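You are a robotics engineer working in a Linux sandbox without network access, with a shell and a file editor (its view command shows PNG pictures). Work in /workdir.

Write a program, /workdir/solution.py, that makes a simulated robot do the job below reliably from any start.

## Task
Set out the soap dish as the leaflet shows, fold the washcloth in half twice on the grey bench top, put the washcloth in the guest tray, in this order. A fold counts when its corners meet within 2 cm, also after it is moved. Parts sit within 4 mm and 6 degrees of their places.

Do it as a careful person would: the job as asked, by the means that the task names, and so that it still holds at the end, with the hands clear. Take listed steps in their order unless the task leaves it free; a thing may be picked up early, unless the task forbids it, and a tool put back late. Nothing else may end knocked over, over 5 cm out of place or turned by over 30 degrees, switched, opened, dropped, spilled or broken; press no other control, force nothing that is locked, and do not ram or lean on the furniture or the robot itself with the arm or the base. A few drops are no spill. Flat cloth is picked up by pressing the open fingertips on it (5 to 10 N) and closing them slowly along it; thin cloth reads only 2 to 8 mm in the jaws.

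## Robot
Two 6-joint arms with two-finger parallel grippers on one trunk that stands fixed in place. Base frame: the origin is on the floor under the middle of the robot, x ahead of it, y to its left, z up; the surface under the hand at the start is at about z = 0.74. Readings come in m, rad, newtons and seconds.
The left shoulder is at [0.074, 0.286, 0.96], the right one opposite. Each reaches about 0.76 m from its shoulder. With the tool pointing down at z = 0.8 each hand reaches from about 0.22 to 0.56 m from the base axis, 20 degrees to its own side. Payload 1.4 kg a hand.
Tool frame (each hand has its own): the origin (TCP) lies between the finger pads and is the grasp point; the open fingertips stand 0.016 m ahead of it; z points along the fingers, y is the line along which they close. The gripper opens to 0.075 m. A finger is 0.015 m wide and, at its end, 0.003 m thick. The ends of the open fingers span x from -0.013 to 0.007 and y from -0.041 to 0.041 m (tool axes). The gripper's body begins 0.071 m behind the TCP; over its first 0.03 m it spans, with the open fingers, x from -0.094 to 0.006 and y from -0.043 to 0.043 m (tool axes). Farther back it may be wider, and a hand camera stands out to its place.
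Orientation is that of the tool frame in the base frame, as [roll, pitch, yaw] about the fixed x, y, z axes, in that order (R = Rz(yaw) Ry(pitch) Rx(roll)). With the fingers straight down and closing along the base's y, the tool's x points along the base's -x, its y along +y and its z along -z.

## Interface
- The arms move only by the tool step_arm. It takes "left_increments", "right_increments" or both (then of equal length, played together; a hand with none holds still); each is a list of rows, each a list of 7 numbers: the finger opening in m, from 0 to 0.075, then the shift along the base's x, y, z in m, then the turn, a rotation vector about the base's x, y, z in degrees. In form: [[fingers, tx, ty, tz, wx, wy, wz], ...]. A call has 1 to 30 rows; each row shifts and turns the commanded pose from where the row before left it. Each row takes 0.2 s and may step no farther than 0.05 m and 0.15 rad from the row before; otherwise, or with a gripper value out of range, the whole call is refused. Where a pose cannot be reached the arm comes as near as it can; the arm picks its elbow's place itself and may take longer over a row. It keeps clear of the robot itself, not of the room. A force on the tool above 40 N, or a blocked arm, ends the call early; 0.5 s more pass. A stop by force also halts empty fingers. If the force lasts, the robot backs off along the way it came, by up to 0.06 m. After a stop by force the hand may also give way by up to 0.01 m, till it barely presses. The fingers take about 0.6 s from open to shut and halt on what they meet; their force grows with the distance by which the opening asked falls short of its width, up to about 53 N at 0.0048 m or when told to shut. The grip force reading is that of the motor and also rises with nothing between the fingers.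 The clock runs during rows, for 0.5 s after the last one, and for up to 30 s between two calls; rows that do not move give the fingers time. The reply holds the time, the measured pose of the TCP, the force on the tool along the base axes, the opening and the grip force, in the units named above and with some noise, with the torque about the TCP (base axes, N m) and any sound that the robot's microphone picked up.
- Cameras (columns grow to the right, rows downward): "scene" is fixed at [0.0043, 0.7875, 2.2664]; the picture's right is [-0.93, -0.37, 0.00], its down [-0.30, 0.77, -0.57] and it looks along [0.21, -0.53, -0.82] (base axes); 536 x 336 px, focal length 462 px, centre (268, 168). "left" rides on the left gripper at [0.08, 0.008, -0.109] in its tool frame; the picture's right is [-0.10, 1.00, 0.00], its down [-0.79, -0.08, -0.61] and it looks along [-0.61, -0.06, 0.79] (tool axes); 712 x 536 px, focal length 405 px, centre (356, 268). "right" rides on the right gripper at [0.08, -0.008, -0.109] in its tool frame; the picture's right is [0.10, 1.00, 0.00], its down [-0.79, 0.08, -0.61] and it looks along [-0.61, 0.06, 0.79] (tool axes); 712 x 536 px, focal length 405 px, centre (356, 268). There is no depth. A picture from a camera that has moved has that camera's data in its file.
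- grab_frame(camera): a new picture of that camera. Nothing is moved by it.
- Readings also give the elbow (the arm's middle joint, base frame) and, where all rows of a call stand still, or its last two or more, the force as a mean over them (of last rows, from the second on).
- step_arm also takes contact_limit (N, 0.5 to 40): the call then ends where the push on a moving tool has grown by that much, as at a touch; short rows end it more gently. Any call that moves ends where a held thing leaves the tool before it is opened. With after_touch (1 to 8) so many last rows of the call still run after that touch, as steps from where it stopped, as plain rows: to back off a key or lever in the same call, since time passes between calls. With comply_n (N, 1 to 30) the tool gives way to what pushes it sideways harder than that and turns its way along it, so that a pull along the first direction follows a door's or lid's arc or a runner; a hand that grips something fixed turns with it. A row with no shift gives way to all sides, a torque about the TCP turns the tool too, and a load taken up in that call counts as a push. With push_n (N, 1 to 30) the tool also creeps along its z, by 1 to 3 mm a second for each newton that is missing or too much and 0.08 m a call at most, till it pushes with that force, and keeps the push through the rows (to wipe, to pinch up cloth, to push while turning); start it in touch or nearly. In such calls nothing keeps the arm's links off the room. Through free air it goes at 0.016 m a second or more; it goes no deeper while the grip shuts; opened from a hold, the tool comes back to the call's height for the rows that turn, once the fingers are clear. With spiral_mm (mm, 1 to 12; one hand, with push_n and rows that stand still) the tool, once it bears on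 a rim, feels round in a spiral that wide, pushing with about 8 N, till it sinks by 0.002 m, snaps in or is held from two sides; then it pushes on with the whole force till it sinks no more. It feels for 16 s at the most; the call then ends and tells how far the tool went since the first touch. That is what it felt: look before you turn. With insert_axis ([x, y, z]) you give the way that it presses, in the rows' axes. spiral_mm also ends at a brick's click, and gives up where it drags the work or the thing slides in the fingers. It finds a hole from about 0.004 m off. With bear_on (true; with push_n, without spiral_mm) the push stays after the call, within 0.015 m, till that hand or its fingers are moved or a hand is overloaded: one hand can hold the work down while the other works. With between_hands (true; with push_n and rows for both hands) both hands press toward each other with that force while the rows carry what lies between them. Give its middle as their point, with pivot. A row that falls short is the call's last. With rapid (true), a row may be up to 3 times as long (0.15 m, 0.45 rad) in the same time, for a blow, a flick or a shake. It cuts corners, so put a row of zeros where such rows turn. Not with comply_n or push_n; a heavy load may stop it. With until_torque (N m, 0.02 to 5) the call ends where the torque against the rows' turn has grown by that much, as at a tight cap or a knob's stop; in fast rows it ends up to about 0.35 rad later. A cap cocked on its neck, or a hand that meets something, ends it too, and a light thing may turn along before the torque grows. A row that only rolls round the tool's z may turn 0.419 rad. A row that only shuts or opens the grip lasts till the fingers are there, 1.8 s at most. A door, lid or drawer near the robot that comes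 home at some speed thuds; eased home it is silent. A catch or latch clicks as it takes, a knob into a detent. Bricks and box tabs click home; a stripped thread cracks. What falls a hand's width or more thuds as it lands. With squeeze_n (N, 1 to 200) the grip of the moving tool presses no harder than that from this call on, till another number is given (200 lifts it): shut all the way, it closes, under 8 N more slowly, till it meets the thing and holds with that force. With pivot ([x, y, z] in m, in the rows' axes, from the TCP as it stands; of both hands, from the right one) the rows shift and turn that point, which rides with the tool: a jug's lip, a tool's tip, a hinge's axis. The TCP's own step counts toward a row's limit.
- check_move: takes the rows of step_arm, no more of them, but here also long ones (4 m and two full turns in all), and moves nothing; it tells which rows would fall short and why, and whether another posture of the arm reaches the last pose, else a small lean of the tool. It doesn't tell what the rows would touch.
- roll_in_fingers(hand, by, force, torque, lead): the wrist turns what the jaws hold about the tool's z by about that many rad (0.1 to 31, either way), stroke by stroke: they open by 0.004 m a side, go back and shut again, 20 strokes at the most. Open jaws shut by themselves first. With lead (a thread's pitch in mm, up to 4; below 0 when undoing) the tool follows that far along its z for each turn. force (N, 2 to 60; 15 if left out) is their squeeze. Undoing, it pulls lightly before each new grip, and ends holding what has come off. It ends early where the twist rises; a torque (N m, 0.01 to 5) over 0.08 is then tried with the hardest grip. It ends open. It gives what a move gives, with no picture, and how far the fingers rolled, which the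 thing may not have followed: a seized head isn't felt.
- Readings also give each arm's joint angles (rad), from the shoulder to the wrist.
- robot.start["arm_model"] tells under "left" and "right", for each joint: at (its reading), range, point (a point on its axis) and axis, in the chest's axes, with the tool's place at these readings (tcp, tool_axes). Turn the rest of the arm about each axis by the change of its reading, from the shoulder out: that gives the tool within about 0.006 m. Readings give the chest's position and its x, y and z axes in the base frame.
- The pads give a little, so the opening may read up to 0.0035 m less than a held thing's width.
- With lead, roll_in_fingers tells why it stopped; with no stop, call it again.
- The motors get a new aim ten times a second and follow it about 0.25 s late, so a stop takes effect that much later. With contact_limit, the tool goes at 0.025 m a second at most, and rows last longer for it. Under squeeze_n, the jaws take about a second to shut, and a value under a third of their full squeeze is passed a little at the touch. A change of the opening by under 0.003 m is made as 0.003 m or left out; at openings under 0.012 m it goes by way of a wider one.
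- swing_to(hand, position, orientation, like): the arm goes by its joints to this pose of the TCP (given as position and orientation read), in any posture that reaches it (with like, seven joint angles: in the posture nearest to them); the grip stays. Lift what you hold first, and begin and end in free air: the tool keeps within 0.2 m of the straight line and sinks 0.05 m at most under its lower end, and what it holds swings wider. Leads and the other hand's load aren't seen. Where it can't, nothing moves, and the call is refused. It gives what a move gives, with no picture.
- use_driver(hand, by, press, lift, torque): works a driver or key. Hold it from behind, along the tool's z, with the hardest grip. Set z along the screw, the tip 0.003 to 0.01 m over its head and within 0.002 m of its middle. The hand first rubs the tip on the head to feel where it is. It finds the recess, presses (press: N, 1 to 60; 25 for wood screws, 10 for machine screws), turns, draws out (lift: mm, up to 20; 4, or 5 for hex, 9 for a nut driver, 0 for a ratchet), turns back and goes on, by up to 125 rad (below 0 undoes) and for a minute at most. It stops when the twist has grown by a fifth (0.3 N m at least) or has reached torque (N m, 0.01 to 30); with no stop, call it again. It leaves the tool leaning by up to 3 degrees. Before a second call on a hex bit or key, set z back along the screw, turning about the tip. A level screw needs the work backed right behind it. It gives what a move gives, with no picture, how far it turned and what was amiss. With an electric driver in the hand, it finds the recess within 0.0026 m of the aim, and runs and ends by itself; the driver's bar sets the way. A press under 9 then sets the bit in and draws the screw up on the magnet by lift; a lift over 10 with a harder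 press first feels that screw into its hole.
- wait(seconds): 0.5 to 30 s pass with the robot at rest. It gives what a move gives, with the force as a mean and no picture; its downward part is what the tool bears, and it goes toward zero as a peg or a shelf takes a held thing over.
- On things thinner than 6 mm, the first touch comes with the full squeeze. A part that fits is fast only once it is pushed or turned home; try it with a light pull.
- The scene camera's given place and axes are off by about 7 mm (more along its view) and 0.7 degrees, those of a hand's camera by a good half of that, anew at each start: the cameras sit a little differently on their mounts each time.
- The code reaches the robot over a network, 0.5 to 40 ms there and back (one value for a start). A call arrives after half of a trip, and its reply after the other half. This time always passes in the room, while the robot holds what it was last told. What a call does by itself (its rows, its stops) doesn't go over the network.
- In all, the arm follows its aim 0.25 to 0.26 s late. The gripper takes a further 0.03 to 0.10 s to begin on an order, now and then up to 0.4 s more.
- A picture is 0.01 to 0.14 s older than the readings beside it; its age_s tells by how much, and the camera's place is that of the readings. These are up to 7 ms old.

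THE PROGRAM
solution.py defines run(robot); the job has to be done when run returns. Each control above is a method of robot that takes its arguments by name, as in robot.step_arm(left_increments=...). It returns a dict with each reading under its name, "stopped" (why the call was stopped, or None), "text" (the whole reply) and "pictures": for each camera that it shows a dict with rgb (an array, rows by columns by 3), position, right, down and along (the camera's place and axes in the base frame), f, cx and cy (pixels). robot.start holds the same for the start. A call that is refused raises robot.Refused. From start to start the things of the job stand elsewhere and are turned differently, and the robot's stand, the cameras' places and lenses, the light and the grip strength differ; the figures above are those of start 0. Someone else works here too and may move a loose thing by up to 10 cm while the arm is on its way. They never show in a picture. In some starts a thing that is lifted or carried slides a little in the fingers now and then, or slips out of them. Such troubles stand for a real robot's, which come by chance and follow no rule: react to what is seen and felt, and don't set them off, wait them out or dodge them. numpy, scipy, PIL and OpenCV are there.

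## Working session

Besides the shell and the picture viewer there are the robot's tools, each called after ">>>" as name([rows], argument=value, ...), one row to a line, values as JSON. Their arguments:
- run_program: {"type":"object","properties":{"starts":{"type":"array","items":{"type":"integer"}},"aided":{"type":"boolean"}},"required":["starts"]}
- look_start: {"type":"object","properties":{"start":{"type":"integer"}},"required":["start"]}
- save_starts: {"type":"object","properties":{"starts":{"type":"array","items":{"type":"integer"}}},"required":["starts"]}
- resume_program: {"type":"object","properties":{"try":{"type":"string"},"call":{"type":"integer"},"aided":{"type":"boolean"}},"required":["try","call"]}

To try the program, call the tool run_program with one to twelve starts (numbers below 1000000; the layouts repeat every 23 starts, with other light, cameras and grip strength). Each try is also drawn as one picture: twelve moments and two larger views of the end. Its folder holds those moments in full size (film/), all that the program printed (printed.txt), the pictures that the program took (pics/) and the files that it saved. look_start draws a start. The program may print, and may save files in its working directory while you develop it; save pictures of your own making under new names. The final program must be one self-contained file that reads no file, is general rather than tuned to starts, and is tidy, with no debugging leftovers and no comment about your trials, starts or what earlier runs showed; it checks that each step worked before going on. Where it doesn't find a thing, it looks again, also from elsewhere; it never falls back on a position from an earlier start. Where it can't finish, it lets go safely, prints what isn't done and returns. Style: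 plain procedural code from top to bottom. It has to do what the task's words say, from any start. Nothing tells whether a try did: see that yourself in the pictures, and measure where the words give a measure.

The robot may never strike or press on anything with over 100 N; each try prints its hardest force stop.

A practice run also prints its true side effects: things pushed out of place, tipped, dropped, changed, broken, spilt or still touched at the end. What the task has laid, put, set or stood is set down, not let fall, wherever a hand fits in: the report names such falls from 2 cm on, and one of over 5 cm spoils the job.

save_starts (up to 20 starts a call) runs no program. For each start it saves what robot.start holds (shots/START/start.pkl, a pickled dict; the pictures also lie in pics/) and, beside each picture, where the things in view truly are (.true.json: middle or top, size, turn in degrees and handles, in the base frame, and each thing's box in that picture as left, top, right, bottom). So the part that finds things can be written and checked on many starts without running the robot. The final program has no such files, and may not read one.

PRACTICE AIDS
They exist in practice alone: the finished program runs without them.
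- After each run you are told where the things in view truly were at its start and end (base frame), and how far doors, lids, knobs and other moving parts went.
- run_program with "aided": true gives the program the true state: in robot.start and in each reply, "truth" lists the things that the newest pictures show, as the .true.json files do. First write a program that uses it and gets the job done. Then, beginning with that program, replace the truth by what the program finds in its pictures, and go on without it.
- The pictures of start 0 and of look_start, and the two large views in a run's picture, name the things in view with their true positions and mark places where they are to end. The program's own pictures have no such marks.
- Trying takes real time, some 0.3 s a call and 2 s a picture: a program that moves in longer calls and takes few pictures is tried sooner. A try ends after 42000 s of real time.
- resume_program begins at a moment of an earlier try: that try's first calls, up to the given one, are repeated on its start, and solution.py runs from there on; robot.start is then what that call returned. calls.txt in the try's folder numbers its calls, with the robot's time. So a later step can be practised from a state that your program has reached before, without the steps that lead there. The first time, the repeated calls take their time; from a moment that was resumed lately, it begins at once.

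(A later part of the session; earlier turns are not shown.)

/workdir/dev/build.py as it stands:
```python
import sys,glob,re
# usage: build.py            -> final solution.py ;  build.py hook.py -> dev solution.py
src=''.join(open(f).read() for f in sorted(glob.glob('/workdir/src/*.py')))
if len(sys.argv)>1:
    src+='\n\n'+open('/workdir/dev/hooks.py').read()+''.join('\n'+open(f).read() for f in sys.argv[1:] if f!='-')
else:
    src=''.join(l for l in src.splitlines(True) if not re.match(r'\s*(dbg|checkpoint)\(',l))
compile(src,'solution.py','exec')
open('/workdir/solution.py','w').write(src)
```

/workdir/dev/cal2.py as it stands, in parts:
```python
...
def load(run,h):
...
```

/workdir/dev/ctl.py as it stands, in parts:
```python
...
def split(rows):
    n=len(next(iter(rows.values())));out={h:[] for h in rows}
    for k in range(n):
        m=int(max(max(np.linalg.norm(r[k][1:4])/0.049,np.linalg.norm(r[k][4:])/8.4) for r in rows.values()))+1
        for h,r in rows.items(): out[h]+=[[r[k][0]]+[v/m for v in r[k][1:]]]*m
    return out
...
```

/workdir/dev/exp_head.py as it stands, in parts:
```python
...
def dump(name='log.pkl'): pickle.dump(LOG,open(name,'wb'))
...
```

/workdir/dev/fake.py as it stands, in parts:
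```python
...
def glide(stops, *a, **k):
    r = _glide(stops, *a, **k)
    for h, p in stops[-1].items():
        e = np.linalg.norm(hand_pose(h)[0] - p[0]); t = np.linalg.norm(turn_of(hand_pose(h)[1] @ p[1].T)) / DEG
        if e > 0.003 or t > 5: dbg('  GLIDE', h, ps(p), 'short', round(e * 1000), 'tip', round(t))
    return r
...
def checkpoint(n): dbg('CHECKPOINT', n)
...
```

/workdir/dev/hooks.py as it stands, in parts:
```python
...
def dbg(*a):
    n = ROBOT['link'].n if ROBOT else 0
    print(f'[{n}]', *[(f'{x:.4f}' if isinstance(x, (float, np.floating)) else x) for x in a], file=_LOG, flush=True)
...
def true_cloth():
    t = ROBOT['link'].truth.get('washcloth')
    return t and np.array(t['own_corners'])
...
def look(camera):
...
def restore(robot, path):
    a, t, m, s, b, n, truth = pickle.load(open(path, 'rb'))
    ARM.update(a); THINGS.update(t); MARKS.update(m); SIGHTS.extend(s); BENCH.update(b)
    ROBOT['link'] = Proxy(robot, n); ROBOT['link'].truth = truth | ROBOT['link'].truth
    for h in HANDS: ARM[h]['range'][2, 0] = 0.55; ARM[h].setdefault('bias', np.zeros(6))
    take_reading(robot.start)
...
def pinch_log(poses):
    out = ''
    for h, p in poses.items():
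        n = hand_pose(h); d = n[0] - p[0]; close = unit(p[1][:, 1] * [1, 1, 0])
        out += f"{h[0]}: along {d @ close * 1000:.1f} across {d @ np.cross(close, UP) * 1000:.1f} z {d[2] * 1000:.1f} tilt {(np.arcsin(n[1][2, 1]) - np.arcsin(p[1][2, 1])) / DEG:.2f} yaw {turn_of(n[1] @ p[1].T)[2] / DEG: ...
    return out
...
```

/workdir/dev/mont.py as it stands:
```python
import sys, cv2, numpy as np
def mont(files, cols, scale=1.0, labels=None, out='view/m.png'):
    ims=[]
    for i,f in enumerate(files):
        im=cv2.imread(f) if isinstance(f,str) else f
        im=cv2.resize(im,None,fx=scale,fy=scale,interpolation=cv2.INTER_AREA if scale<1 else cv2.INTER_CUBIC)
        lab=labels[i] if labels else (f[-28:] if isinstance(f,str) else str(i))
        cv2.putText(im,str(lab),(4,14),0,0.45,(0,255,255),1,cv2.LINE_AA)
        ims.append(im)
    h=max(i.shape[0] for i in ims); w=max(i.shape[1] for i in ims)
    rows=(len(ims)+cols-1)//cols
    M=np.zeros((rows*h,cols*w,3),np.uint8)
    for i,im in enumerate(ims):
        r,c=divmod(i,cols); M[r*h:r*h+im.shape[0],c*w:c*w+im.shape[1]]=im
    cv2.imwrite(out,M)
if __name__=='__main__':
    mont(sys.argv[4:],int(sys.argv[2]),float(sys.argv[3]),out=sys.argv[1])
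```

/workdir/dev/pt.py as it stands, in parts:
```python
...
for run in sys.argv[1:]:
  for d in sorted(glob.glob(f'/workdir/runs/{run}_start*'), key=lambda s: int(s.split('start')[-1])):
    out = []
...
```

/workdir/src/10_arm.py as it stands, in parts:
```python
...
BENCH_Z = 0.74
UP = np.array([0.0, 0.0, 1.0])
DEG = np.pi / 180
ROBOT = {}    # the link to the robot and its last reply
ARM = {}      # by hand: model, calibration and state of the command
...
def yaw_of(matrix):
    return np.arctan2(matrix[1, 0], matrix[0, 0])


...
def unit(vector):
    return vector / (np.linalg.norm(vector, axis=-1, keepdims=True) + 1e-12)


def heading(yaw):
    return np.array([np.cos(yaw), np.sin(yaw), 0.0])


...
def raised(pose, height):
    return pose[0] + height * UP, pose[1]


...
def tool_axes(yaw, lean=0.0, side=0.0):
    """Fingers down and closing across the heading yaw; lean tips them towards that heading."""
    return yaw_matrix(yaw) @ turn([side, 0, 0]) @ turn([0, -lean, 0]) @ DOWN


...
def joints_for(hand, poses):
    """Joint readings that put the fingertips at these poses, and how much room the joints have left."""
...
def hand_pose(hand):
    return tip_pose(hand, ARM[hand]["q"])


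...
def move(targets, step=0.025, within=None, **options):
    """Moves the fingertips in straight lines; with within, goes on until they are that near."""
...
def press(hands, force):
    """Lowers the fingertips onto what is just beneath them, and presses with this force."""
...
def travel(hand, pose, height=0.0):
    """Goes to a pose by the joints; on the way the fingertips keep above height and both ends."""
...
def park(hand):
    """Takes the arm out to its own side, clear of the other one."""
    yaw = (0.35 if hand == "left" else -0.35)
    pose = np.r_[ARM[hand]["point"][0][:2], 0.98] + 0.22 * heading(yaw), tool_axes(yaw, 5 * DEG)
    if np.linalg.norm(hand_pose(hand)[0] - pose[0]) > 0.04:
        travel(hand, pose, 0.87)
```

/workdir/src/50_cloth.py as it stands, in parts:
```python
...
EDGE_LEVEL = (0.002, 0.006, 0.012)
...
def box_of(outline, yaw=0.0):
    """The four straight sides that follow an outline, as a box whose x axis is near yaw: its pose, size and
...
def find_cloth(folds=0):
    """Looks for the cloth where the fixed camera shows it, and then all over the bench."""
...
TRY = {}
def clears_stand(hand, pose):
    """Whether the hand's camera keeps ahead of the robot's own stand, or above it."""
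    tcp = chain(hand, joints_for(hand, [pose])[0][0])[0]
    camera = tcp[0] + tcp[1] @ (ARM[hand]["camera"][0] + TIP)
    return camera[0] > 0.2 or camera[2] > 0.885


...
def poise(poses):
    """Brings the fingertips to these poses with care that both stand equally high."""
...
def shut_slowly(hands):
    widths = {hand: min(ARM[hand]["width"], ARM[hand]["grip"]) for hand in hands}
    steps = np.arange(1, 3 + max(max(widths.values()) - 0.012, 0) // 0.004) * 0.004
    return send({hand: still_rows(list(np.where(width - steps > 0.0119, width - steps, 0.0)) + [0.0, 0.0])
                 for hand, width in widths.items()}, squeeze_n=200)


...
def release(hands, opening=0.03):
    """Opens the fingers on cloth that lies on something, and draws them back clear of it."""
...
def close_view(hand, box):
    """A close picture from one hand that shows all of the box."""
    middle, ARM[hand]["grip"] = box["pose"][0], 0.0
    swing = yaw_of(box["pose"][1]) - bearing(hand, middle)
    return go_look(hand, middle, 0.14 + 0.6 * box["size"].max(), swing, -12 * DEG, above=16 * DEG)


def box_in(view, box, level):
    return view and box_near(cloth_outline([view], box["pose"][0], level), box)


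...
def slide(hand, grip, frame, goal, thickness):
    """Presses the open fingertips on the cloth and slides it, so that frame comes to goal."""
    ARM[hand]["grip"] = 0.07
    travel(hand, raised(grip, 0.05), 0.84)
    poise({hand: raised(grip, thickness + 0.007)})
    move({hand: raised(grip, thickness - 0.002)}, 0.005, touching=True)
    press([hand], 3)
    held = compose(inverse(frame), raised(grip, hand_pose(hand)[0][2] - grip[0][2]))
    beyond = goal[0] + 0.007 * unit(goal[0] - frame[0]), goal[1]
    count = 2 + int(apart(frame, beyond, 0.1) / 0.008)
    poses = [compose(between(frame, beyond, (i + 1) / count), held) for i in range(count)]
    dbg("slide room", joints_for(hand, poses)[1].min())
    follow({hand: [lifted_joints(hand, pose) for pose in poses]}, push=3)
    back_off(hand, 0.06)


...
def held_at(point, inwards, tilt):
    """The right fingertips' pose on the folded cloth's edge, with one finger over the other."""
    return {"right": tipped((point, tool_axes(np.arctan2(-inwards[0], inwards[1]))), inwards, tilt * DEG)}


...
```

View /workdir/view/m.png

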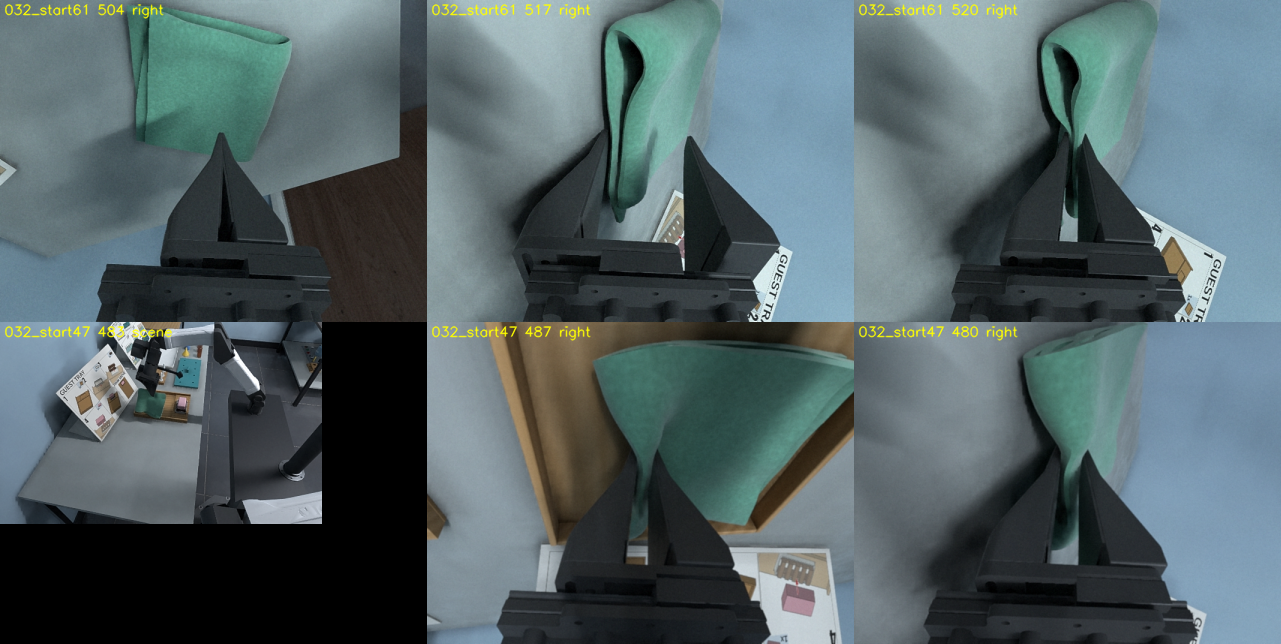

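```bash
cd /workdir/dev; cat lib.py | head -60; python3 - <<'E'
import json,glob,numpy as np
for s in range(23):
    T={}
    for f in glob.glob(f'/workdir/shots/{s}/pics/*.true.json'):
        d=json.load(open(f)); d=d if isinstance(d,list) else d.get('things',d)
        for t in d: T[t['name']+('' if 'centre' in t else ' top')]=t
    t=T['guest tray']; y=np.radians(t['yaw']+90); a=np.array([np.cos(y),np.sin(y)])
    well=np.array(t['centre'][:2])-0.039*a
    b=[v for k,v in T.items() if 'bench' in k][0]; c=b.get('centre') or b.get('top_centre') or b.get('top') or list(b.values())[1]
    lf=[v for k,v in T.items() if 'leaflet' in k]
    print(s,'well',well.round(3),'deck dir',round((np.degrees(y)+180)%360-180),'bearing',round(np.degrees(np.arctan2(well[1]+.3,well[0]-.06))),'front',round(c[0]-.34,3),'left',round(c[1]+.75,3),'leaflet',np.round(lf[0].get('centre',[0,0])[:2],2) if lf else None)
E
```

```text
import glob,pickle,sys,json,os
for _f in sorted(glob.glob('/workdir/src/*.py')): exec(compile(open(_f).read(),_f,'exec'))
np.set_printoptions(precision=4,suppress=True,linewidth=200)
from mont import mont
class Fake:
    def __init__(s,st): s.start=st
def shot(s): return pickle.load(open(f'/workdir/shots/{s}/start.pkl','rb'))
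NAMES={'tray':'guest tray','dish':'soap dish','rest':'slatted soap rest','soap':'soap bar'}
def truth_poses(things):
    o={}
    for n,m in NAMES.items():
        for t in things:
            if t['name']==m and 'centre' in t: o[n]=flat_pose(*t['centre'][:2],t['foot_top_z'][0],t['yaw']*DEG)
    return o
def layout(s):
    T=json.load(open(f'/workdir/shots/{s%23}/pics/000_scene.true.json'))['things'];return truth_poses(T),T
def overlay(view,items,im=None,zoom=1):
    im=cv2.resize(view['rgb'][...,::-1],None,fx=zoom,fy=zoom,interpolation=cv2.INTER_CUBIC) if im is None else im
    for name,pose,col in items:
        P,_,_=visible_edges(view,name,pose,{})
        for u in (project(view,P)+0.5)*zoom-0.5: cv2.circle(im,(int(round(u[0])),int(round(u[1]))),0 if zoom<2 else 1,col,-1)
    return im
def dbg(*a): print(*[(f'{x:.4f}' if isinstance(x,(float,np.floating)) else x) for x in a])
def checkpoint(n): pass
def ps(p): return f'({p[0][0]:.4f} {p[0][1]:.4f} {p[0][2]:.4f} | {yaw_of(p[1])/DEG:.1f})'
def load_run(run,fresh=True):
    d=f'/workdir/runs/{run}'
    arm,vs=pickle.load(open(d+'/views.pkl','rb'))
    ARM.clear();ARM.update(arm);THINGS.clear();MARKS.clear();SIGHTS.clear()
    files=[f for f in sorted(glob.glob(d+'/pics/*.png'),key=lambda f:int(os.path.basename(f).split('_')[0])) if not os.path.basename(f).startswith('000')]
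    out=[]
    for v,f in zip(vs,files):
        assert f.endswith(v['camera']+'.png'),(f,v['camera'])
        rgb=cv2.imread(f)[...,::-1].copy()
        w=dict(v,rgb=rgb,file=f,log=np.log(cv2.GaussianBlur(rgb.astype(np.float32),(0,0),0.8)+6))
        w['true']=truth_poses(list(v['truth'].values()))
        if v['camera'] in HANDS:
            h=v['camera']; ARM[h]['error']=v['error'][h]; ARM[h]['camera']=v['mount'][h]; refresh(w)
        else: w['blind']=np.zeros(rgb.shape[:2],bool)
        out.append(w)
    return out
def use(v):
    for h in HANDS: ARM[h]['error']=v['error'][h]; ARM[h]['camera']=v['mount'][h]; ARM[h]['q']=v['qs'][h]; ARM[h]['width']=v['widths'][h]
    BENCH.update(v.get('bench',{}))
def true_lie(n): return ''
0 well [ 0.452 -0.318] deck dir 33 bearing -3 front 0.245 left 0.3 leaflet None
1 well [ 0.543 -0.363] deck dir -180 bearing -7 front 0.295 left 0.25 leaflet None
2 well [ 0.489 -0.263] deck dir -26 bearing 5 front 0.295 left 0.3 leaflet None
3 well [ 0.446 -0.279] deck dir -74 bearing 3 front 0.295 left 0.3 leaflet None
4 well [ 0.538 -0.3  ] deck dir 168 bearing 0 front 0.245 left 0.35 leaflet None
5 well [ 0.523 -0.177] deck dir 168 bearing 15 front 0.245 left 0.4 leaflet None
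6 well [ 0.502 -0.229] deck dir -85 bearing 9 front 0.295 left 0.35 leaflet None
7 well [ 0.435 -0.225] deck dir 175 bearing 11 front 0.195 left 0.35 leaflet None
8 well [ 0.443 -0.29 ] deck dir -179 bearing 1 front 0.195 left 0.3 leaflet [ 0.69 -0.22]
9 well [ 0.452 -0.218] deck dir 60 bearing 12 front 0.295 left 0.4 leaflet None
10 well [ 0.553 -0.329] deck dir 165 bearing -3 front 0.295 left 0.3 leaflet None
11 well [ 0.531 -0.377] deck dir 87 bearing -9 front 0.295 left 0.25 leaflet None
12 well [ 0.461 -0.265] deck dir 77 bearing 5 front 0.195 left 0.35 leaflet [0.74 0.01]
13 well [ 0.416 -0.326] deck dir -39 bearing -4 front 0.245 left 0.25 leaflet None
14 well [ 0.541 -0.264] deck dir -163 bearing 4 front 0.295 left 0.3 leaflet None
15 well [ 0.546 -0.325] deck dir -164 bearing -3 front 0.245 left 0.25 leaflet None
16 well [ 0.405 -0.168] deck dir -94 bearing 21 front 0.195 left 0.35 leaflet None
17 well [ 0.453 -0.369] deck dir -1 bearing -10 front 0.295 left 0.25 leaflet None
18 well [ 0.559 -0.264] deck dir -122 bearing 4 front 0.295 left 0.3 leaflet None
19 well [ 0.408 -0.282] deck dir 13 bearing 3 front 0.245 left 0.35 leaflet None
20 well [ 0.499 -0.255] deck dir -173 bearing 6 front 0.195 left 0.3 leaflet None
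21 well [ 0.478 -0.269] deck dir 77 bearing 4 front 0.245 left 0.35 leaflet None
22 well [ 0.565 -0.19 ] deck dir -176 bearing 12 front 0.245 left 0.4 leaflet None
```

```bash
cd /workdir; cat > dev/x15.py <<'E'
def corner_log(tag, box):
    """offsets of the four corners in the box's axes (x = along right edge, away; y = towards S2)"""
    look('scene'); c = true_cloth()
    if 'ORDER' not in TRY: TRY['ORDER'] = np.argsort(c[:, 2])
    c = c[TRY['ORDER']]; A = box['pose'][1]
    if 'C0' not in TRY: TRY['C0'] = c.mean(0)
    d = (c - c.mean(0)) * 1000
    xy = max(np.linalg.norm((a - b)[:2]) for a in d for b in d)
    line = f"{tag} x {(d @ A[:, 0]).round().astype(int).tolist()} y {(d @ A[:, 1]).round().astype(int).tolist()} z {((c[:, 2] - BENCH_Z) * 1000).round().astype(int).tolist()} xy {xy:.0f} moved {((c.mean(0) - TRY['C0']) @ A * 1000).round()[:2]} top {(ROBOT['link'].truth['washcloth']['top_z'] - BENCH_Z) * 1000:.0f} w {ARM['left']['width']} {ARM['right']['width']}"
    dbg('CORNERS', line); print(ROBOT['link'].n, line.replace(', ', ',')); TRY['XY'] = xy
    return ''
def spatula_at(edge, inwards, tilt, opening, depth, height=0.002):
    return held_at(edge + depth * inwards + height * UP + opening / 2 * (np.cos(tilt * DEG) * inwards + np.sin(tilt * DEG) * UP), inwards, tilt)
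def spatula_down(edge, inwards, tilt, opening, force=1.5):
    ARM["right"]["grip"] = opening
    travel("right", spatula_at(edge, inwards, tilt, opening, -0.034, 0.032)["right"], 0.84)
    poise(spatula_at(edge, inwards, tilt, opening, -0.014, 0.010))
    move(spatula_at(edge, inwards, tilt, opening, -0.014, 0.001), 0.005, touching=True)
    press(["right"], force)
    p = spatula_at(edge, inwards, tilt, opening, -0.014)
    dbg("on bench", pinch_log(p))
    return 0.002 + hand_pose("right")[0][2] - p["right"][0][2]
E
cat > dev/e14.py <<'E'
def run(robot):
    restore(robot, '/workdir/runs/032_start47/state_quarter.pkl')
    box = box_of(find_cloth(2))
    box = box_in(close_view("right", box), box, EDGE_LEVEL[2]); TRY['BOX'] = box
    pickle.dump(box, open('box.pkl', 'wb'))
    corner_log('start', box)
    checkpoint('seen')
    A = box['pose'][1]; inwards = A[:, 1]; edge = box['corners'][1] - 0.035 * A[:, 0]
    tilt, opening = 62, 0.05
    h = spatula_down(edge, inwards, tilt, opening)
    look('right')
    for depth in (0.004, 0.014, 0.027):
        p = spatula_at(edge, inwards, tilt, opening, depth, h)
        move(p, 0.005, touching=True, push=1.5); dbg(pinch_log(p)); look('right'); corner_log(f'depth {depth}', box)
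    shut_slowly(['right']); ARM['right']['grip'] = 0.0
    look('right'); corner_log('shut', box)
    checkpoint('shut')
E
python3 dev/build.py dev/x15.py dev/e14.py; sed -n 1,200p src/30_survey.py | grep -n "def " ; grep -n "def go_look" -A32 src/*.py | cut -d- -f3- | head -60; tail -3 runs/032_start47/calls.txt; sed -n 449,453p runs/032_start47/calls.txt | cut -c1-150
```

```text
5:def bearing(hand, point):
10:def view_pose(hand, target, distance, axes, above):
16:def go_look(hand, target, distance, swing=0.0, lean=-15 * DEG, side=0.0, above=6 * DEG, floor=0.85):
37:def still_look(hand):
47:def nearest_hand(point):
51:def turned_like(pose, model):
56:def measure(view, name, guess, radius=0.05):
71:def sight(hand, name, guess, distance, *angles, **options):
80:def overview(hand, shift=0.0):
89:def confirm(name, guess):
109:def find(name, views=()):
122:def bench_edge(views, axis, inner, outer, across):
139:def beside(name):
145:def map_bench(views):
156:def survey():

    """Takes a picture of the target from the free pose in reach that is most like the one asked."""
    park(OTHER[hand])
    costs, poses = [], []
    for farther in (0, -0.03, 0.04, 0.08, 0.13, 0.2, 0.3):
        for share in (1, 0.75, 0.5, 0.25, 0):
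            for more in np.arange(-20, 56, 5) * DEG:
                axes = tool_axes(bearing(hand, target) + swing * share, lean + more, side * share)
                pose = view_pose(hand, target, distance + farther, axes, above)
                if pose[0][2] >= floor and 0.16 < pose[0][0] < 0.57 and -27 * DEG < lean + more < 35 * DEG:
                    costs.append((farther / 0.06) ** 2 + ((1 - share) / 0.4) ** 2 + (more / (15 * DEG)) ** 2)
                    poses.append(pose)
    if not poses:
        return None
    costs = np.where(joints_for(hand, poses)[1] > 0.03, costs, np.inf)
    if np.isinf(costs.min()):
        return None
    travel(hand, poses[costs.argmin()], 0.86)
    return still_look(hand)


def still_look(hand):
    """A picture from the hand's camera once the arm has come to rest."""
    for _ in range(3):
        before = hand_pose(hand)
        set_grip(hand, ARM[hand]["grip"], 1)
        if miss(hand, before) < 0.0005:
            break
    return look(hand)


def nearest_hand(point):
    return min(HANDS, key=lambda hand: np.linalg.norm((point - ARM[hand]["point"][0])[:2]))
711 1320.1 s step_arm
712 1327.9 s step_arm
713 1329.4 s step_arm
449 775.3 s grab_frame
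450 775.4 s grab_frame
451 776.2 s step_arm
452 781.3 s step_arm
453 787.4 s step_arm
```

```bash
cd /workdir/dev; cat > t_reach.py <<'E'
from lib import *
exec(open('/workdir/dev/x15.py').read())
a,t,m,s,b,n,truth=pickle.load(open('/workdir/runs/032_start47/state_quarter.pkl','rb')); ARM.update(a)
inw=heading(83*DEG)
for tilt in (45,62,70):
  for d in (-0.034,0.027):
    p=spatula_at(np.array([0.432,-0.022,0.74]),inw,tilt,0.05,d)['right']; print(tilt,d,joints_for('right',[p]),clears_stand('right',p))
E
python3 t_reach.py
```

```text
45 -0.034 (array([[0.3051, 0.8505, 1.7555, 0.1756, 0.8426, 0.539 ]]), array([0.7867])) True
45 0.027 (array([[0.4277, 0.9224, 1.618 , 0.1533, 0.8941, 0.6807]]), array([0.8382])) True
62 -0.034 (array([[ 0.2207,  0.9188,  1.8802, -0.1925,  0.5623,  0.618 ]]), array([0.5064])) True
62 0.027 (array([[ 0.3534,  0.9741,  1.787 , -0.2994,  0.6414,  0.7979]]), array([0.5855])) True
70 -0.034 (array([[ 0.1891,  0.9851,  1.9194, -0.4348,  0.4381,  0.7226]]), array([0.3822])) True
70 0.027 (array([[ 0.3253,  1.0409,  1.8332, -0.5729,  0.5348,  0.9166]]), array([0.4789])) True
```

>>> resume_program(try="032_start47", call=451, aided=true)

```text
start 47: the program ran to its end; ended at 827 s after 35 calls; force stops 0; side effects: washcloth is still touched; picture: runs/033_start47/film.png
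truly, at the start (base frame, m): guest tray middle [0.504, -0.363, 0.753], turned 90.0 degrees; soap dish middle [0.483, 0.172, 0.749], turned -166.0 degrees; slatted soap rest middle [0.633, 0.049, 0.751], turned -159.0 degrees; soap bar middle [0.607, -0.176, 0.753], turned -124.0 degrees; washcloth middle [0.459, -0.04, 0.758], its own corners [[0.491, -0.038, 0.743], [0.538, -0.137, 0.743], [0.317, -0.045, 0.746], [0.462, 0.103, 0.744]], 43% lying open; grey bench top top [0.635, -0.5, 0.74], turned -90.0 degrees; guest tray top [0.543, -0.363, 0.745], turned 90.0 degrees; long peg middle [0.555, -0.567, 0.783], turned -90.0 degrees
truly, at the end (base frame, m): guest tray middle [0.504, -0.363, 0.753], turned 90.0 degrees; soap dish middle [0.404, -0.364, 0.754], turned -89.0 degrees; slatted soap rest middle [0.403, -0.362, 0.76], turned 90.0 degrees; soap bar middle [0.404, -0.363, 0.784], turned 91.0 degrees; washcloth middle [0.399, 0.054, 0.753], its own corners [[0.46, -0.015, 0.77], [0.459, -0.006, 0.763], [0.455, -0.011, 0.743], [0.463, -0.004, 0.768]], 27% lying open; grey bench top top [0.635, -0.5, 0.74], turned -90.0 degrees; guest tray top [0.543, -0.363, 0.745], turned 90.0 degrees
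465 start x [-4,1,1,3] y [-4,2,-6,8] z [3,8,17,25] xy 14 moved [0. 0.] top 33 w 0.0 0.0
476 depth 0.004 x [-4,1,1,3] y [-5,3,-6,7] z [3,8,17,25] xy 14 moved [-0.  0.] top 33 w 0.0 0.0496
479 depth 0.014 x [-4,0,1,3] y [0,1,-7,6] z [3,8,17,25] xy 13 moved [1. 3.] top 33 w 0.0 0.0496
482 depth 0.027 x [-6,0,2,4] y [4,0,-9,5] z [3,8,17,25] xy 16 moved [ 2. 12.] top 32 w 0.0 0.0496
485 shut x [-4,-1,2,3] y [-3,3,-6,5] z [3,23,30,28] xy 11 moved [ 2. 16.] top 34 w 0.0 0.0074
```

```bash
cd /workdir/dev; cat ../runs/033_start47/dbg.txt | cut -c1-170 | grep -v CLOTH; ls ../runs/033_start47/pics | tail -30 | tr '\n' ' '; cat > last.py <<'E'
from lib import *
# usage: last.py run cols scale cams [from]  -> montage of the hand pictures of a (resumed) run
d=glob.glob(f'/workdir/runs/{sys.argv[1]}*')[0]; cams=sys.argv[4].split(',')
vs=pickle.load(open(d+'/views.pkl','rb'))[1]
files=sorted(glob.glob(d+'/pics/*.png'),key=lambda f:int(os.path.basename(f).split('_')[0]))[-len(vs):]
n0=int(sys.argv[5]) if len(sys.argv)>5 else 0; n1=int(sys.argv[6]) if len(sys.argv)>6 else 99999
sel=[(v,f) for v,f in zip(vs,files) if v['camera'] in cams and n0<=v['n']<=n1]
mont([np.clip(cv2.imread(f)[:430,60:660]*1.25,0,255).astype(np.uint8) if v['camera']!='scene' else cv2.imread(f) for v,f in sel],int(sys.argv[2]),float(sys.argv[3]),[f"{v['n']} {v['camera']}" for v,f in sel],'/workdir/view/m.png')
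E
python3 last.py 033 3 0.7 right 463
```

```text
[461] BOX 2 (0.4006 0.0519 0.7400 | -7.1) size [149. 137.] stray 6 gaps [2. 7. 5. 5.] corners [[318, -4], [467, -28], [482, 113], [335, 126]] 0.2741 
[464] box near (0.4041 0.0495 0.7400 | -7.9) size [156. 140.] stray 8 gaps [3. 7. 8. 5.] corners [[318, -7], [470, -32], [493, 111], [336, 126]]
[465] CORNERS start x [-4, 1, 1, 3] y [-4, 2, -6, 8] z [3, 8, 17, 25] xy 14 moved [0. 0.] top 33 w 0.0 0.0
[466] CHECKPOINT seen call 466 cpu 2.5049
[472] on bench r: along 1.1 across 2.5 z 1.8 tilt 0.30 yaw 0.1 w 49.6 | 
[474] r: along -5.3 across 6.6 z 0.1 tilt -0.32 yaw -0.9 w 49.6 | 
[476] CORNERS depth 0.004 x [-4, 1, 1, 3] y [-5, 3, -6, 7] z [3, 8, 17, 25] xy 14 moved [-0.  0.] top 33 w 0.0 0.0496
[477] r: along -6.8 across 8.5 z 0.1 tilt -0.41 yaw -1.3 w 49.6 | 
[479] CORNERS depth 0.014 x [-4, 0, 1, 3] y [0, 1, -7, 6] z [3, 8, 17, 25] xy 13 moved [1. 3.] top 33 w 0.0 0.0496
[480] r: along -6.5 across 9.3 z 0.1 tilt -0.53 yaw -1.6 w 49.6 | 
[482] CORNERS depth 0.027 x [-6, 0, 2, 4] y [4, 0, -9, 5] z [3, 8, 17, 25] xy 16 moved [ 2. 12.] top 32 w 0.0 0.0496
[485] CORNERS shut x [-4, -1, 2, 3] y [-3, 3, -6, 5] z [3, 23, 30, 28] xy 11 moved [ 2. 16.] top 34 w 0.0 0.0074
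[486] CHECKPOINT shut call 486 cpu 2.8571
504_scene.json 504_scene.png 507_left.json 507_left.png 511_right.json 511_right.png 512_scene.json 512_scene.png 515_right.json 515_right.png 516_scene.json 516_scene.png 524_right.json 524_right.png 526_right.json 526_right.png 527_scene.json 527_scene.png 529_right.json 529_right.png 530_scene.json 530_scene.png 532_right.json 532_right.png 533_scene.json 533_scene.png 535_right.json 535_right.png 536_scene.json 536_scene.png 
```

View /workdir/view/m.png

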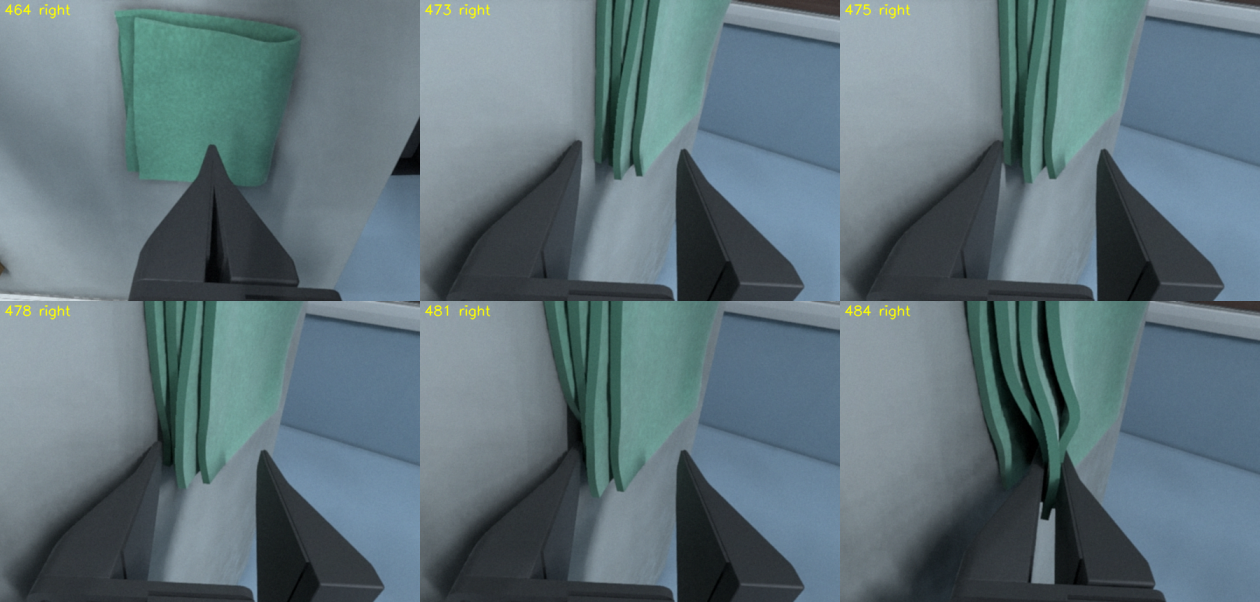

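```bash
cd /workdir
cp runs/033_start47/box.pkl dev/box47.pkl
cat >> dev/x15.py <<'E'
def spat(hand, edge, inwards, tilt, opening, depth, height=0.002):
    return {hand: spatula_at(edge, inwards, tilt, opening, depth, height)["right"]}
def spat_down(hand, edge, inwards, tilt, opening, force=1.5):
    ARM[hand]["grip"] = opening
    travel(hand, spat(hand, edge, inwards, tilt, opening, -0.034, 0.032)[hand], 0.84)
    poise(spat(hand, edge, inwards, tilt, opening, -0.014, 0.010))
    move(spat(hand, edge, inwards, tilt, opening, -0.014, 0.001), 0.005, touching=True)
    press([hand], force)
    p = spat(hand, edge, inwards, tilt, opening, -0.014)
    dbg("on bench", pinch_log(p))
    return 0.002 + hand_pose(hand)[0][2] - p[hand][0][2]
def hold_down(point, yaw, lean, force=4):
    ARM['left']['grip'] = 0.07; grip = point, tool_axes(yaw, lean)
    travel('left', raised(grip, 0.06), 0.84)
    move({'left': raised(grip, 0.010)}, 0.007, touching=True)
    press(['left'], force)
def variant():
    n = int(open('/workdir/dev/variant.txt').read()); open('/workdir/dev/variant.txt', 'w').write(str(n + 1)); return n
E
cat > dev/e14.py <<'E'
def run(robot):
    restore(robot, '/workdir/runs/032_start47/state_quarter.pkl')
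    box = pickle.load(open('/workdir/dev/box47.pkl', 'rb')); v = variant(); print('variant', v)
    corner_log('start', box)
    A = box['pose'][1]; ex, ey = A[:, 0], A[:, 1]; c = box['corners']; yaw = yaw_of(A)
    def finish():
        shut_slowly(['right']); ARM['right']['grip'] = 0.0
        look('right'); corner_log('shut', box)
    if v == 0:      # left holds the stack, right pushes at a lower tilt
        park('right'); hold_down(box['pose'][0] + 0.01 * ey + 0.015 * ex, yaw - 90 * DEG, 25 * DEG)
        edge, tilt, opening = c[1] - 0.045 * ex, 48, 0.05
        h = spat_down('right', edge, ey, tilt, opening, 4)
        for depth in (0.012, 0.022, 0.032):
            p = spat('right', edge, ey, tilt, opening, depth, h)
            move(p, 0.005, touching=True, push=4); dbg(pinch_log(p)); look('right'); corner_log(f'depth {depth}', box)
        finish()
    if v == 1:      # left lifts the near right corner
        park('right')
        lb = box_in(close_view('left', box), box, EDGE_LEVEL[2]); edge = lb['corners'][0] + 0.03 * ey
        h = spat_down('left', edge, ex, 55, 0.05)
        move(spat('left', edge, ex, 55, 0.05, 0.016, h), 0.005, touching=True, push=1.5)
        shut_slowly(['left']); ARM['left']['grip'] = 0.0; corner_log('left shut', box)
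        start = hand_pose('left')
        glide([{'left': (start[0] + 0.055 * UP + 0.008 * ex + 0.004 * ey, start[1])}], 0.01); corner_log('lifted', box)
        edge, tilt, opening = c[1] - 0.055 * ex, 60, 0.07
        h = spat_down('right', edge, ey, tilt, opening); look('right')
        p = spat('right', edge, ey, tilt, opening, 0.034, h)
        move(p, 0.005, touching=True, push=1.5); dbg(pinch_log(p)); look('right'); corner_log('in', box)
        glide([{'left': (start[0] - 0.015 * ex, start[1])}], 0.008); look('right'); corner_log('lowered', box)
        release(['left'], 0.04); look('right'); corner_log('released', box)
        finish()
E
echo 0 > dev/variant.txt; python3 dev/build.py dev/x15.py dev/e14.py
```

```text
(no output)
```

>>> resume_program(try="032_start47", call=451, aided=true)

```text
start 47: the program ran to its end; ended at 811 s after 23 calls; force stops 0; side effects: washcloth is still touched; picture: runs/034_start47/film.png
truly, at the start (base frame, m): guest tray middle [0.504, -0.363, 0.753], turned 90.0 degrees; soap dish middle [0.483, 0.172, 0.749], turned -166.0 degrees; slatted soap rest middle [0.633, 0.049, 0.751], turned -159.0 degrees; soap bar middle [0.607, -0.176, 0.753], turned -124.0 degrees; washcloth middle [0.459, -0.04, 0.758], its own corners [[0.491, -0.038, 0.743], [0.538, -0.137, 0.743], [0.317, -0.045, 0.746], [0.462, 0.103, 0.744]], 43% lying open; grey bench top top [0.635, -0.5, 0.74], turned -90.0 degrees; guest tray top [0.543, -0.363, 0.745], turned 90.0 degrees; long peg middle [0.555, -0.567, 0.783], turned -90.0 degrees
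truly, at the end (base frame, m): guest tray middle [0.504, -0.363, 0.753], turned 90.0 degrees; washcloth middle [0.4, 0.051, 0.752], its own corners [[0.447, -0.007, 0.77], [0.452, 0.008, 0.749], [0.444, 0.007, 0.746], [0.454, 0.001, 0.77]], 23% lying open; grey bench top top [0.635, -0.5, 0.74], turned -90.0 degrees; guest tray top [0.543, -0.363, 0.745], turned 90.0 degrees
variant 0
452 start x [-4,1,1,3] y [-4,2,-6,8] z [3,8,17,25] xy 14 moved [0. 0.] top 33 w 0.0 0.0
465 depth 0.012 x [-5,0,0,4] y [-5,2,-6,9] z [3,8,18,24] xy 17 moved [0. 1.] top 33 w 0.0702 0.0496
468 depth 0.022 x [-5,0,0,4] y [-5,2,-6,9] z [3,8,18,24] xy 17 moved [0. 1.] top 33 w 0.0702 0.0496
471 depth 0.032 x [-4,0,1,4] y [-4,2,-6,8] z [3,8,17,24] xy 15 moved [1. 2.] top 33 w 0.0701 0.0498
474 shut x [-6,2,-1,5] y [4,6,-9,-1] z [6,9,30,30] xy 16 moved [-9. 25.] top 42 w 0.0701 0.0102
```

>>> resume_program(try="032_start47", call=451, aided=true)

```text
start 47: the program ran to its end; ended at 841 s after 45 calls; force stops 0; side effects: washcloth is still touched; picture: runs/035_start47/film.png
truly, at the start (base frame, m): guest tray middle [0.504, -0.363, 0.753], turned 90.0 degrees; soap dish middle [0.483, 0.172, 0.749], turned -166.0 degrees; slatted soap rest middle [0.633, 0.049, 0.751], turned -159.0 degrees; soap bar middle [0.607, -0.176, 0.753], turned -124.0 degrees; washcloth middle [0.459, -0.04, 0.758], its own corners [[0.491, -0.038, 0.743], [0.538, -0.137, 0.743], [0.317, -0.045, 0.746], [0.462, 0.103, 0.744]], 43% lying open; grey bench top top [0.635, -0.5, 0.74], turned -90.0 degrees; guest tray top [0.543, -0.363, 0.745], turned 90.0 degrees; long peg middle [0.555, -0.567, 0.783], turned -90.0 degrees
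truly, at the end (base frame, m): guest tray middle [0.504, -0.363, 0.753], turned 90.0 degrees; washcloth middle [0.399, 0.068, 0.754], its own corners [[0.466, 0.005, 0.77], [0.461, 0.008, 0.758], [0.447, 0.008, 0.759], [0.467, 0.017, 0.774]], 25% lying open; grey bench top top [0.635, -0.5, 0.74], turned -90.0 degrees; guest tray top [0.543, -0.363, 0.745], turned 90.0 degrees
variant 1
452 start x [-4,1,1,3] y [-4,2,-6,8] z [3,8,17,25] xy 14 moved [0. 0.] top 33 w 0.0 0.0
470 left shut x [-4,1,1,3] y [-4,2,-6,8] z [3,8,17,25] xy 14 moved [0. 0.] top 33 w 0.0 0.0
472 lifted x [-4,1,1,3] y [-4,2,-6,8] z [3,8,17,25] xy 14 moved [0. 0.] top 33 w 0.0 0.0
482 in x [-8,1,3,4] y [-3,2,-6,7] z [3,8,17,25] xy 17 moved [ 3. 19.] top 32 w 0.0 0.0702
487 lowered x [-9,1,4,4] y [-4,2,-6,8] z [3,8,17,25] xy 17 moved [ 3. 21.] top 32 w 0.0 0.0702
493 released x [-9,1,4,4] y [-4,3,-6,7] z [3,8,17,25] xy 17 moved [ 3. 21.] top 32 w 0.04 0.0702
496 shut x [-13,1,6,6] y [-3,-1,-4,8] z [19,18,30,34] xy 22 moved [ 1. 34.] top 40 w 0.04 0.0075
```

```bash
cd /workdir/dev; for r in 034 035; do grep -v "CLOTH\|CORNERS" ../runs/${r}_start47/dbg.txt | cut -c1-260; done; python3 last.py 034 4 0.52 right; cp ../view/m.png ../view/a.png; python3 last.py 035 4 0.52 right,left; python3 -c "
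import cv2,numpy as np
a=cv2.imread('/workdir/view/a.png');b=cv2.imread('/workdir/view/m.png');cv2.imwrite('/workdir/view/m.png',np.vstack([a,b]))"
```

```text
[462] on bench r: along -1.1 across -1.0 z 0.6 tilt -0.28 yaw 0.0 w 49.4 | 
[463] r: along -21.2 across 2.4 z -0.1 tilt -2.51 yaw -2.4 w 49.6 | 
[466] r: along -25.0 across 5.3 z -0.1 tilt -3.01 yaw -2.7 w 49.6 | 
[469] r: along -24.5 across 9.4 z -0.0 tilt -2.82 yaw -3.0 w 49.8 | 
[456] box near (0.3998 0.0517 0.7400 | -7.2) size [149. 138.] stray 6 gaps [1. 6. 4. 8.] corners [[318, -5], [465, -29], [483, 113], [333, 128]]
[457] STOP None ["left hand out of reach, approached as far as the arm can: row 26 (row 26: the arm would meet the robot's body; short by 0.008 m and 0.0 rad)", "left joints allow a turn about the tool's z of: [0.0, -0.349]"]
[458] STOP None ["left hand out of reach, approached as far as the arm can: row 1 (row 1: the arm would meet the robot's body; short by 0.013 m and 0.017 rad)", "left joints allow a turn about the tool's z of: [0.0, -0.349]"]
[459] STOP None ["left hand out of reach, approached as far as the arm can: row 1 (row 1: the arm would meet the robot's body; short by 0.013 m and 0.017 rad)", "left joints allow a turn about the tool's z of: [0.0, -0.349]"]
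[460] STOP None ["left hand out of reach, approached as far as the arm can: row 1 (row 1: the arm would meet the robot's body; short by 0.023 m and 0.017 rad)", "left joints allow a turn about the tool's z of: [0.0, -0.349]"]
[461] STOP None ["left hand out of reach, approached as far as the arm can: row 1 (row 1: the arm would meet the robot's body; short by 0.025 m and 0.017 rad)", "left joints allow a turn about the tool's z of: [0.0, -0.349]"]
[462] STOP None ["left hand out of reach, approached as far as the arm can: row 1 (row 1: the arm would meet the robot's body; short by 0.026 m and 0.017 rad)", "left joints allow a turn about the tool's z of: [0.0, -0.349]"]
[463] STOP None ["left hand out of reach, approached as far as the arm can: row 1 (row 1: the arm would meet the robot's body; short by 0.025 m and 0.017 rad)", "left joints allow a turn about the tool's z of: [0.0, -0.349]"]
[464] STOP None ["left hand out of reach, approached as far as the arm can: row 1 (row 1: the arm would meet the robot's body; short by 0.026 m and 0.017 rad)", "left joints allow a turn about the tool's z of: [0.0, -0.349]"]
[465] STOP None ["left hand out of reach, approached as far as the arm can: row 1 (row 1: the arm would meet the robot's body; short by 0.024 m and 0.017 rad)", "left joints allow a turn about the tool's z of: [0.0, -0.349]"]
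[466] STOP None ["left hand out of reach, approached as far as the arm can: row 1 (row 1: the arm would meet the robot's body; short by 0.013 m and 0.0 rad)", "left joints allow a turn about the tool's z of: [0.0, -0.349]"]
[467] STOP None ["left hand out of reach, approached as far as the arm can: row 1 (row 1: the arm would meet the robot's body; short by 0.012 m and 0.035 rad)", "left joints allow a turn about the tool's z of: [0.0, -0.349]"]
[467] on bench l: along -22.4 across -3.7 z 47.4 tilt -0.88 yaw 0.0 w 49.8 | 
[468] STOP None ["left hand out of reach, approached as far as the arm can: row 1 (row 1: the arm would meet the robot's body; short by 0.009 m and 0.017 rad)", "left joints allow a turn about the tool's z of: [0.0, -0.349]"]
[478] on bench r: along 1.1 across 1.7 z 1.3 tilt 0.04 yaw -0.3 w 70.1 | 
[480] r: along -6.8 across 8.1 z 0.9 tilt -0.31 yaw -1.5 w 70.2 | 
[483] STOP None ["left hand out of reach, approached as far as the arm can: row 7 (row 7: the arm would meet the robot's body; short by 0.007 m and 0.0 rad)", "left joints allow a turn about the tool's z of: [0.0, -0.349]"]
[484] STOP None ["left hand out of reach, approached as far as the arm can: row 2 (row 2: the arm would meet the robot's body; short by 0.014 m and 0.035 rad)", "left joints allow a turn about the tool's z of: [0.0, -0.175]"]
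[485] STOP None ["left hand out of reach, approached as far as the arm can: row 1 (row 1: the arm would meet the robot's body; short by 0.01 m and 0.017 rad)", "left joints allow a turn about the tool's z of: [0.0, -0.175]"]
[489] STOP None ["left hand out of reach, approached as far as the arm can: row 1 (row 1: the arm would meet the robot's body; short by 0.014 m and 0.017 rad)", "left joints allow a turn about the tool's z of: [0.0, -0.175]"]
[490] STOP None ["left hand out of reach, approached as far as the arm can: row 1 (row 1: the arm would meet the robot's body; short by 0.017 m and 0.017 rad)", "left joints allow a turn about the tool's z of: [0.0, -0.175]"]
[491] STOP None ["left hand out of reach, approached as far as the arm can: row 1 (row 1: the arm would meet the robot's body; short by 0.022 m and 0.035 rad)", "left joints allow a turn about the tool's z of: [0.0, -0.175]"]
```

View /workdir/view/m.png

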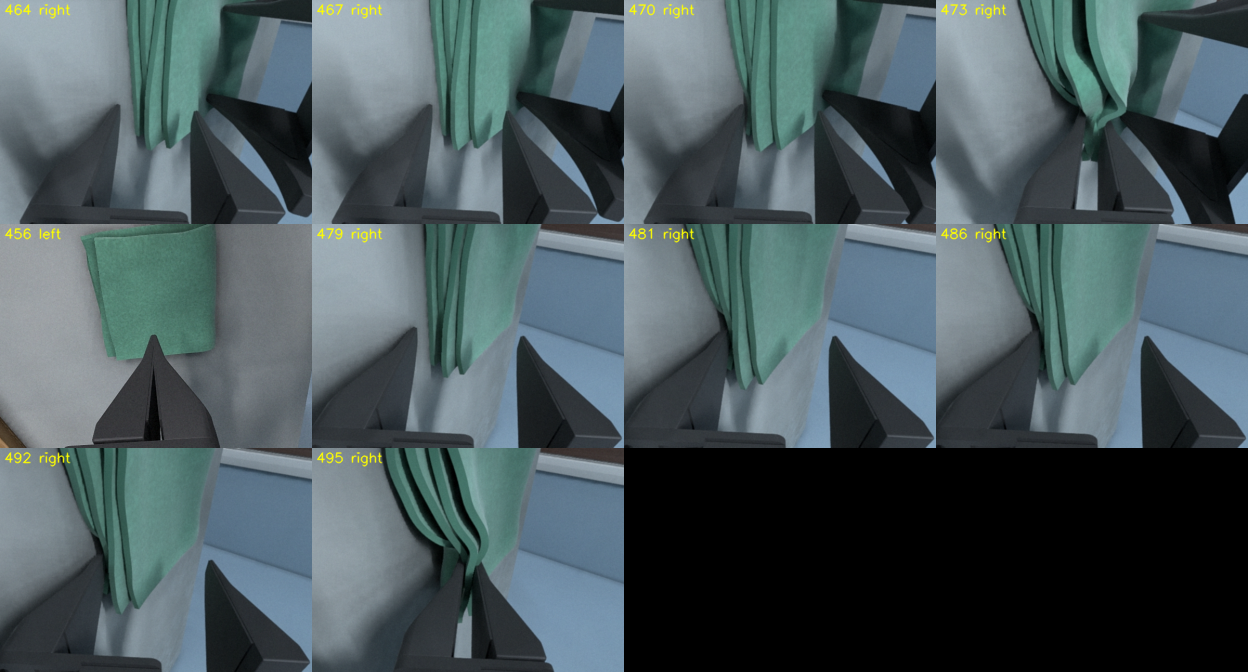

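```bash
cd /workdir/dev; cat > f2.py <<'E'
from lib import *
import re,ast
run=sys.argv[1]
for d in sorted(glob.glob(f'/workdir/runs/{run}_start*'),key=lambda s:int(s.split('start')[1])):
    L=open(d+'/dbg.txt').read().split('\n'); prev=None; slides=0
    for i,l in enumerate(L):
        m=re.match(r'\[(\d+)\] CLOTH (look \d|gripped|down) (\[\[.*\]\])',l)
        if 'slide room' in l: slides+=1
        if not m: continue
        c=np.array(ast.literal_eval(m[3])); tag=m[2]
        if tag=='look 1':
            o=np.argsort(c[:,1]); r=o[:2][np.argsort(c[o[:2],2])]; le=o[2:][np.argsort(c[o[2:],2])]
            order=[r[0],r[1],le[1],le[0]]; slides=0; prev=f"{d[-2:]} [{m[1]}]"; out=''
            ey=unit((c[le].mean(0)-c[r].mean(0))*[1,1,0]); 
        if prev is None or tag=='look 0': prev=None; continue
        k=c[order].astype(float)
        if tag=='gripped': ey=unit((k[2:].mean(0)-k[:2].mean(0))*[1,1,0])
        ex=np.cross(ey,UP); f=lambda v:f"({v@ex:3.0f},{v@ey:3.0f})"
        if tag in('look 1','gripped'): out+=f" {tag[:4]} R {f(k[0]-k[1])} L {f(k[3]-k[2])}"+(f" sl{slides}" if tag=='gripped' else '')
        else:
            k-=k[1]; out+=f" | {tag[:4]} "+' '.join(f(v) for v in k[[0,2,3]])+f" z{c[order][:,2].tolist()}".replace(' ','')
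            if tag=='look 2': print(prev+out); prev=None
E
python3 f2.py 032
```

```text
46 [785] look R ( -4, -0) L ( -5,  1) grip R ( -4, -1) L ( -5, -3) sl1 | down ( -4, -0) (  1, 15) ( -4, 17)z[3,8,38,38] | look ( -3, -1) (  2, -3) ( -2,  5)z[3,8,17,25]
47 [411] look R ( -5, -7) L (  5, -5) grip R ( -5, -7) L (  4, -3) sl1 | down ( -6, -7) ( -7,  9) ( -3, 17)z[3,8,48,47] | look ( -6, -6) ( -1, -8) (  3,  5)z[3,8,17,25]
48 [486] look R (  2,  1) L ( -5,  3) grip R (  2, -0) L ( -4, -3) sl1 | down (  1, -0) (-17,  8) (-23, 11)z[3,9,37,37] | look (  2, -0) (-16, -8) (-19,  3)z[3,9,15,23]
50 [667] look R (-10,  2) L ( -7,  3) grip R (-11,  1) L ( -7, -1) sl2 | down (-10,  3) (  4, 16) ( -3, 16)z[3,7,31,34] | look ( -9,  4) (  5,  5) (  1, 13)z[3,6,19,27]
52 [493] look R ( -2, -1) L ( -2, -1) grip R ( -2, -2) L ( -2, -6) sl1 | down ( -2, -2) ( -2,  7) ( -4, 12)z[3,8,39,37] | look ( -2, -1) ( -0, -4) ( -1,  6)z[3,8,18,24]
52 [784] look R ( -9, -6) L ( -6, -3) grip R ( -9, -6) L ( -7, -5) sl1 | down ( -9, -5) (  0, 11) ( -7, 15)z[4,9,39,38] | look ( -9, -5) ( -1, -7) ( -6,  5)z[3,10,21,27]
55 [401] look R (  4,  6) L (-10,  8) | look (  4,  6) (  3,275) ( -7,281)z[3,7,1,-11]
58 [429] look R (  1,  3) L ( -9,  4) grip R (  1,  2) L ( -9, -1) sl1 | down (  0,  3) (  3, -2) ( -5,  1)z[3,9,31,32] | look (  0,  3) (  4,-12) ( -2, -4)z[3,9,15,23]
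61 [445] look R ( -1, -1) L ( -2,  1) grip R ( -1, -1) L ( -3, -2) sl1 | down ( -1, -2) ( -8, 14) (-11, 18)z[3,9,45,42] | look ( -1, -2) ( -0, -4) ( -4,  7)z[3,9,15,23]
63 [508] look R ( -1, -5) L (  5, -6) grip R ( -1, -7) L (  4, -3) sl1 | down ( -2, -7) (-10,  8) ( -6, 13)z[3,9,44,45] | look ( -2, -7) ( -6,-11) (  2,  2)z[3,9,15,22]
65 [438] look R ( -4, -5) L (  8, -3) grip R ( -5, -6) L (  7, -3) sl1 | down ( -5, -5) (  0, -3) (  9,  2)z[3,8,36,36] | look ( -5, -5) ( -2,-16) (  7, -4)z[3,8,16,29]
68 [428] look R ( -2, -4) L (  4, -2) | look ( -2, -4) (  1,276) (  4,273)z[3,12,2,-4]
```

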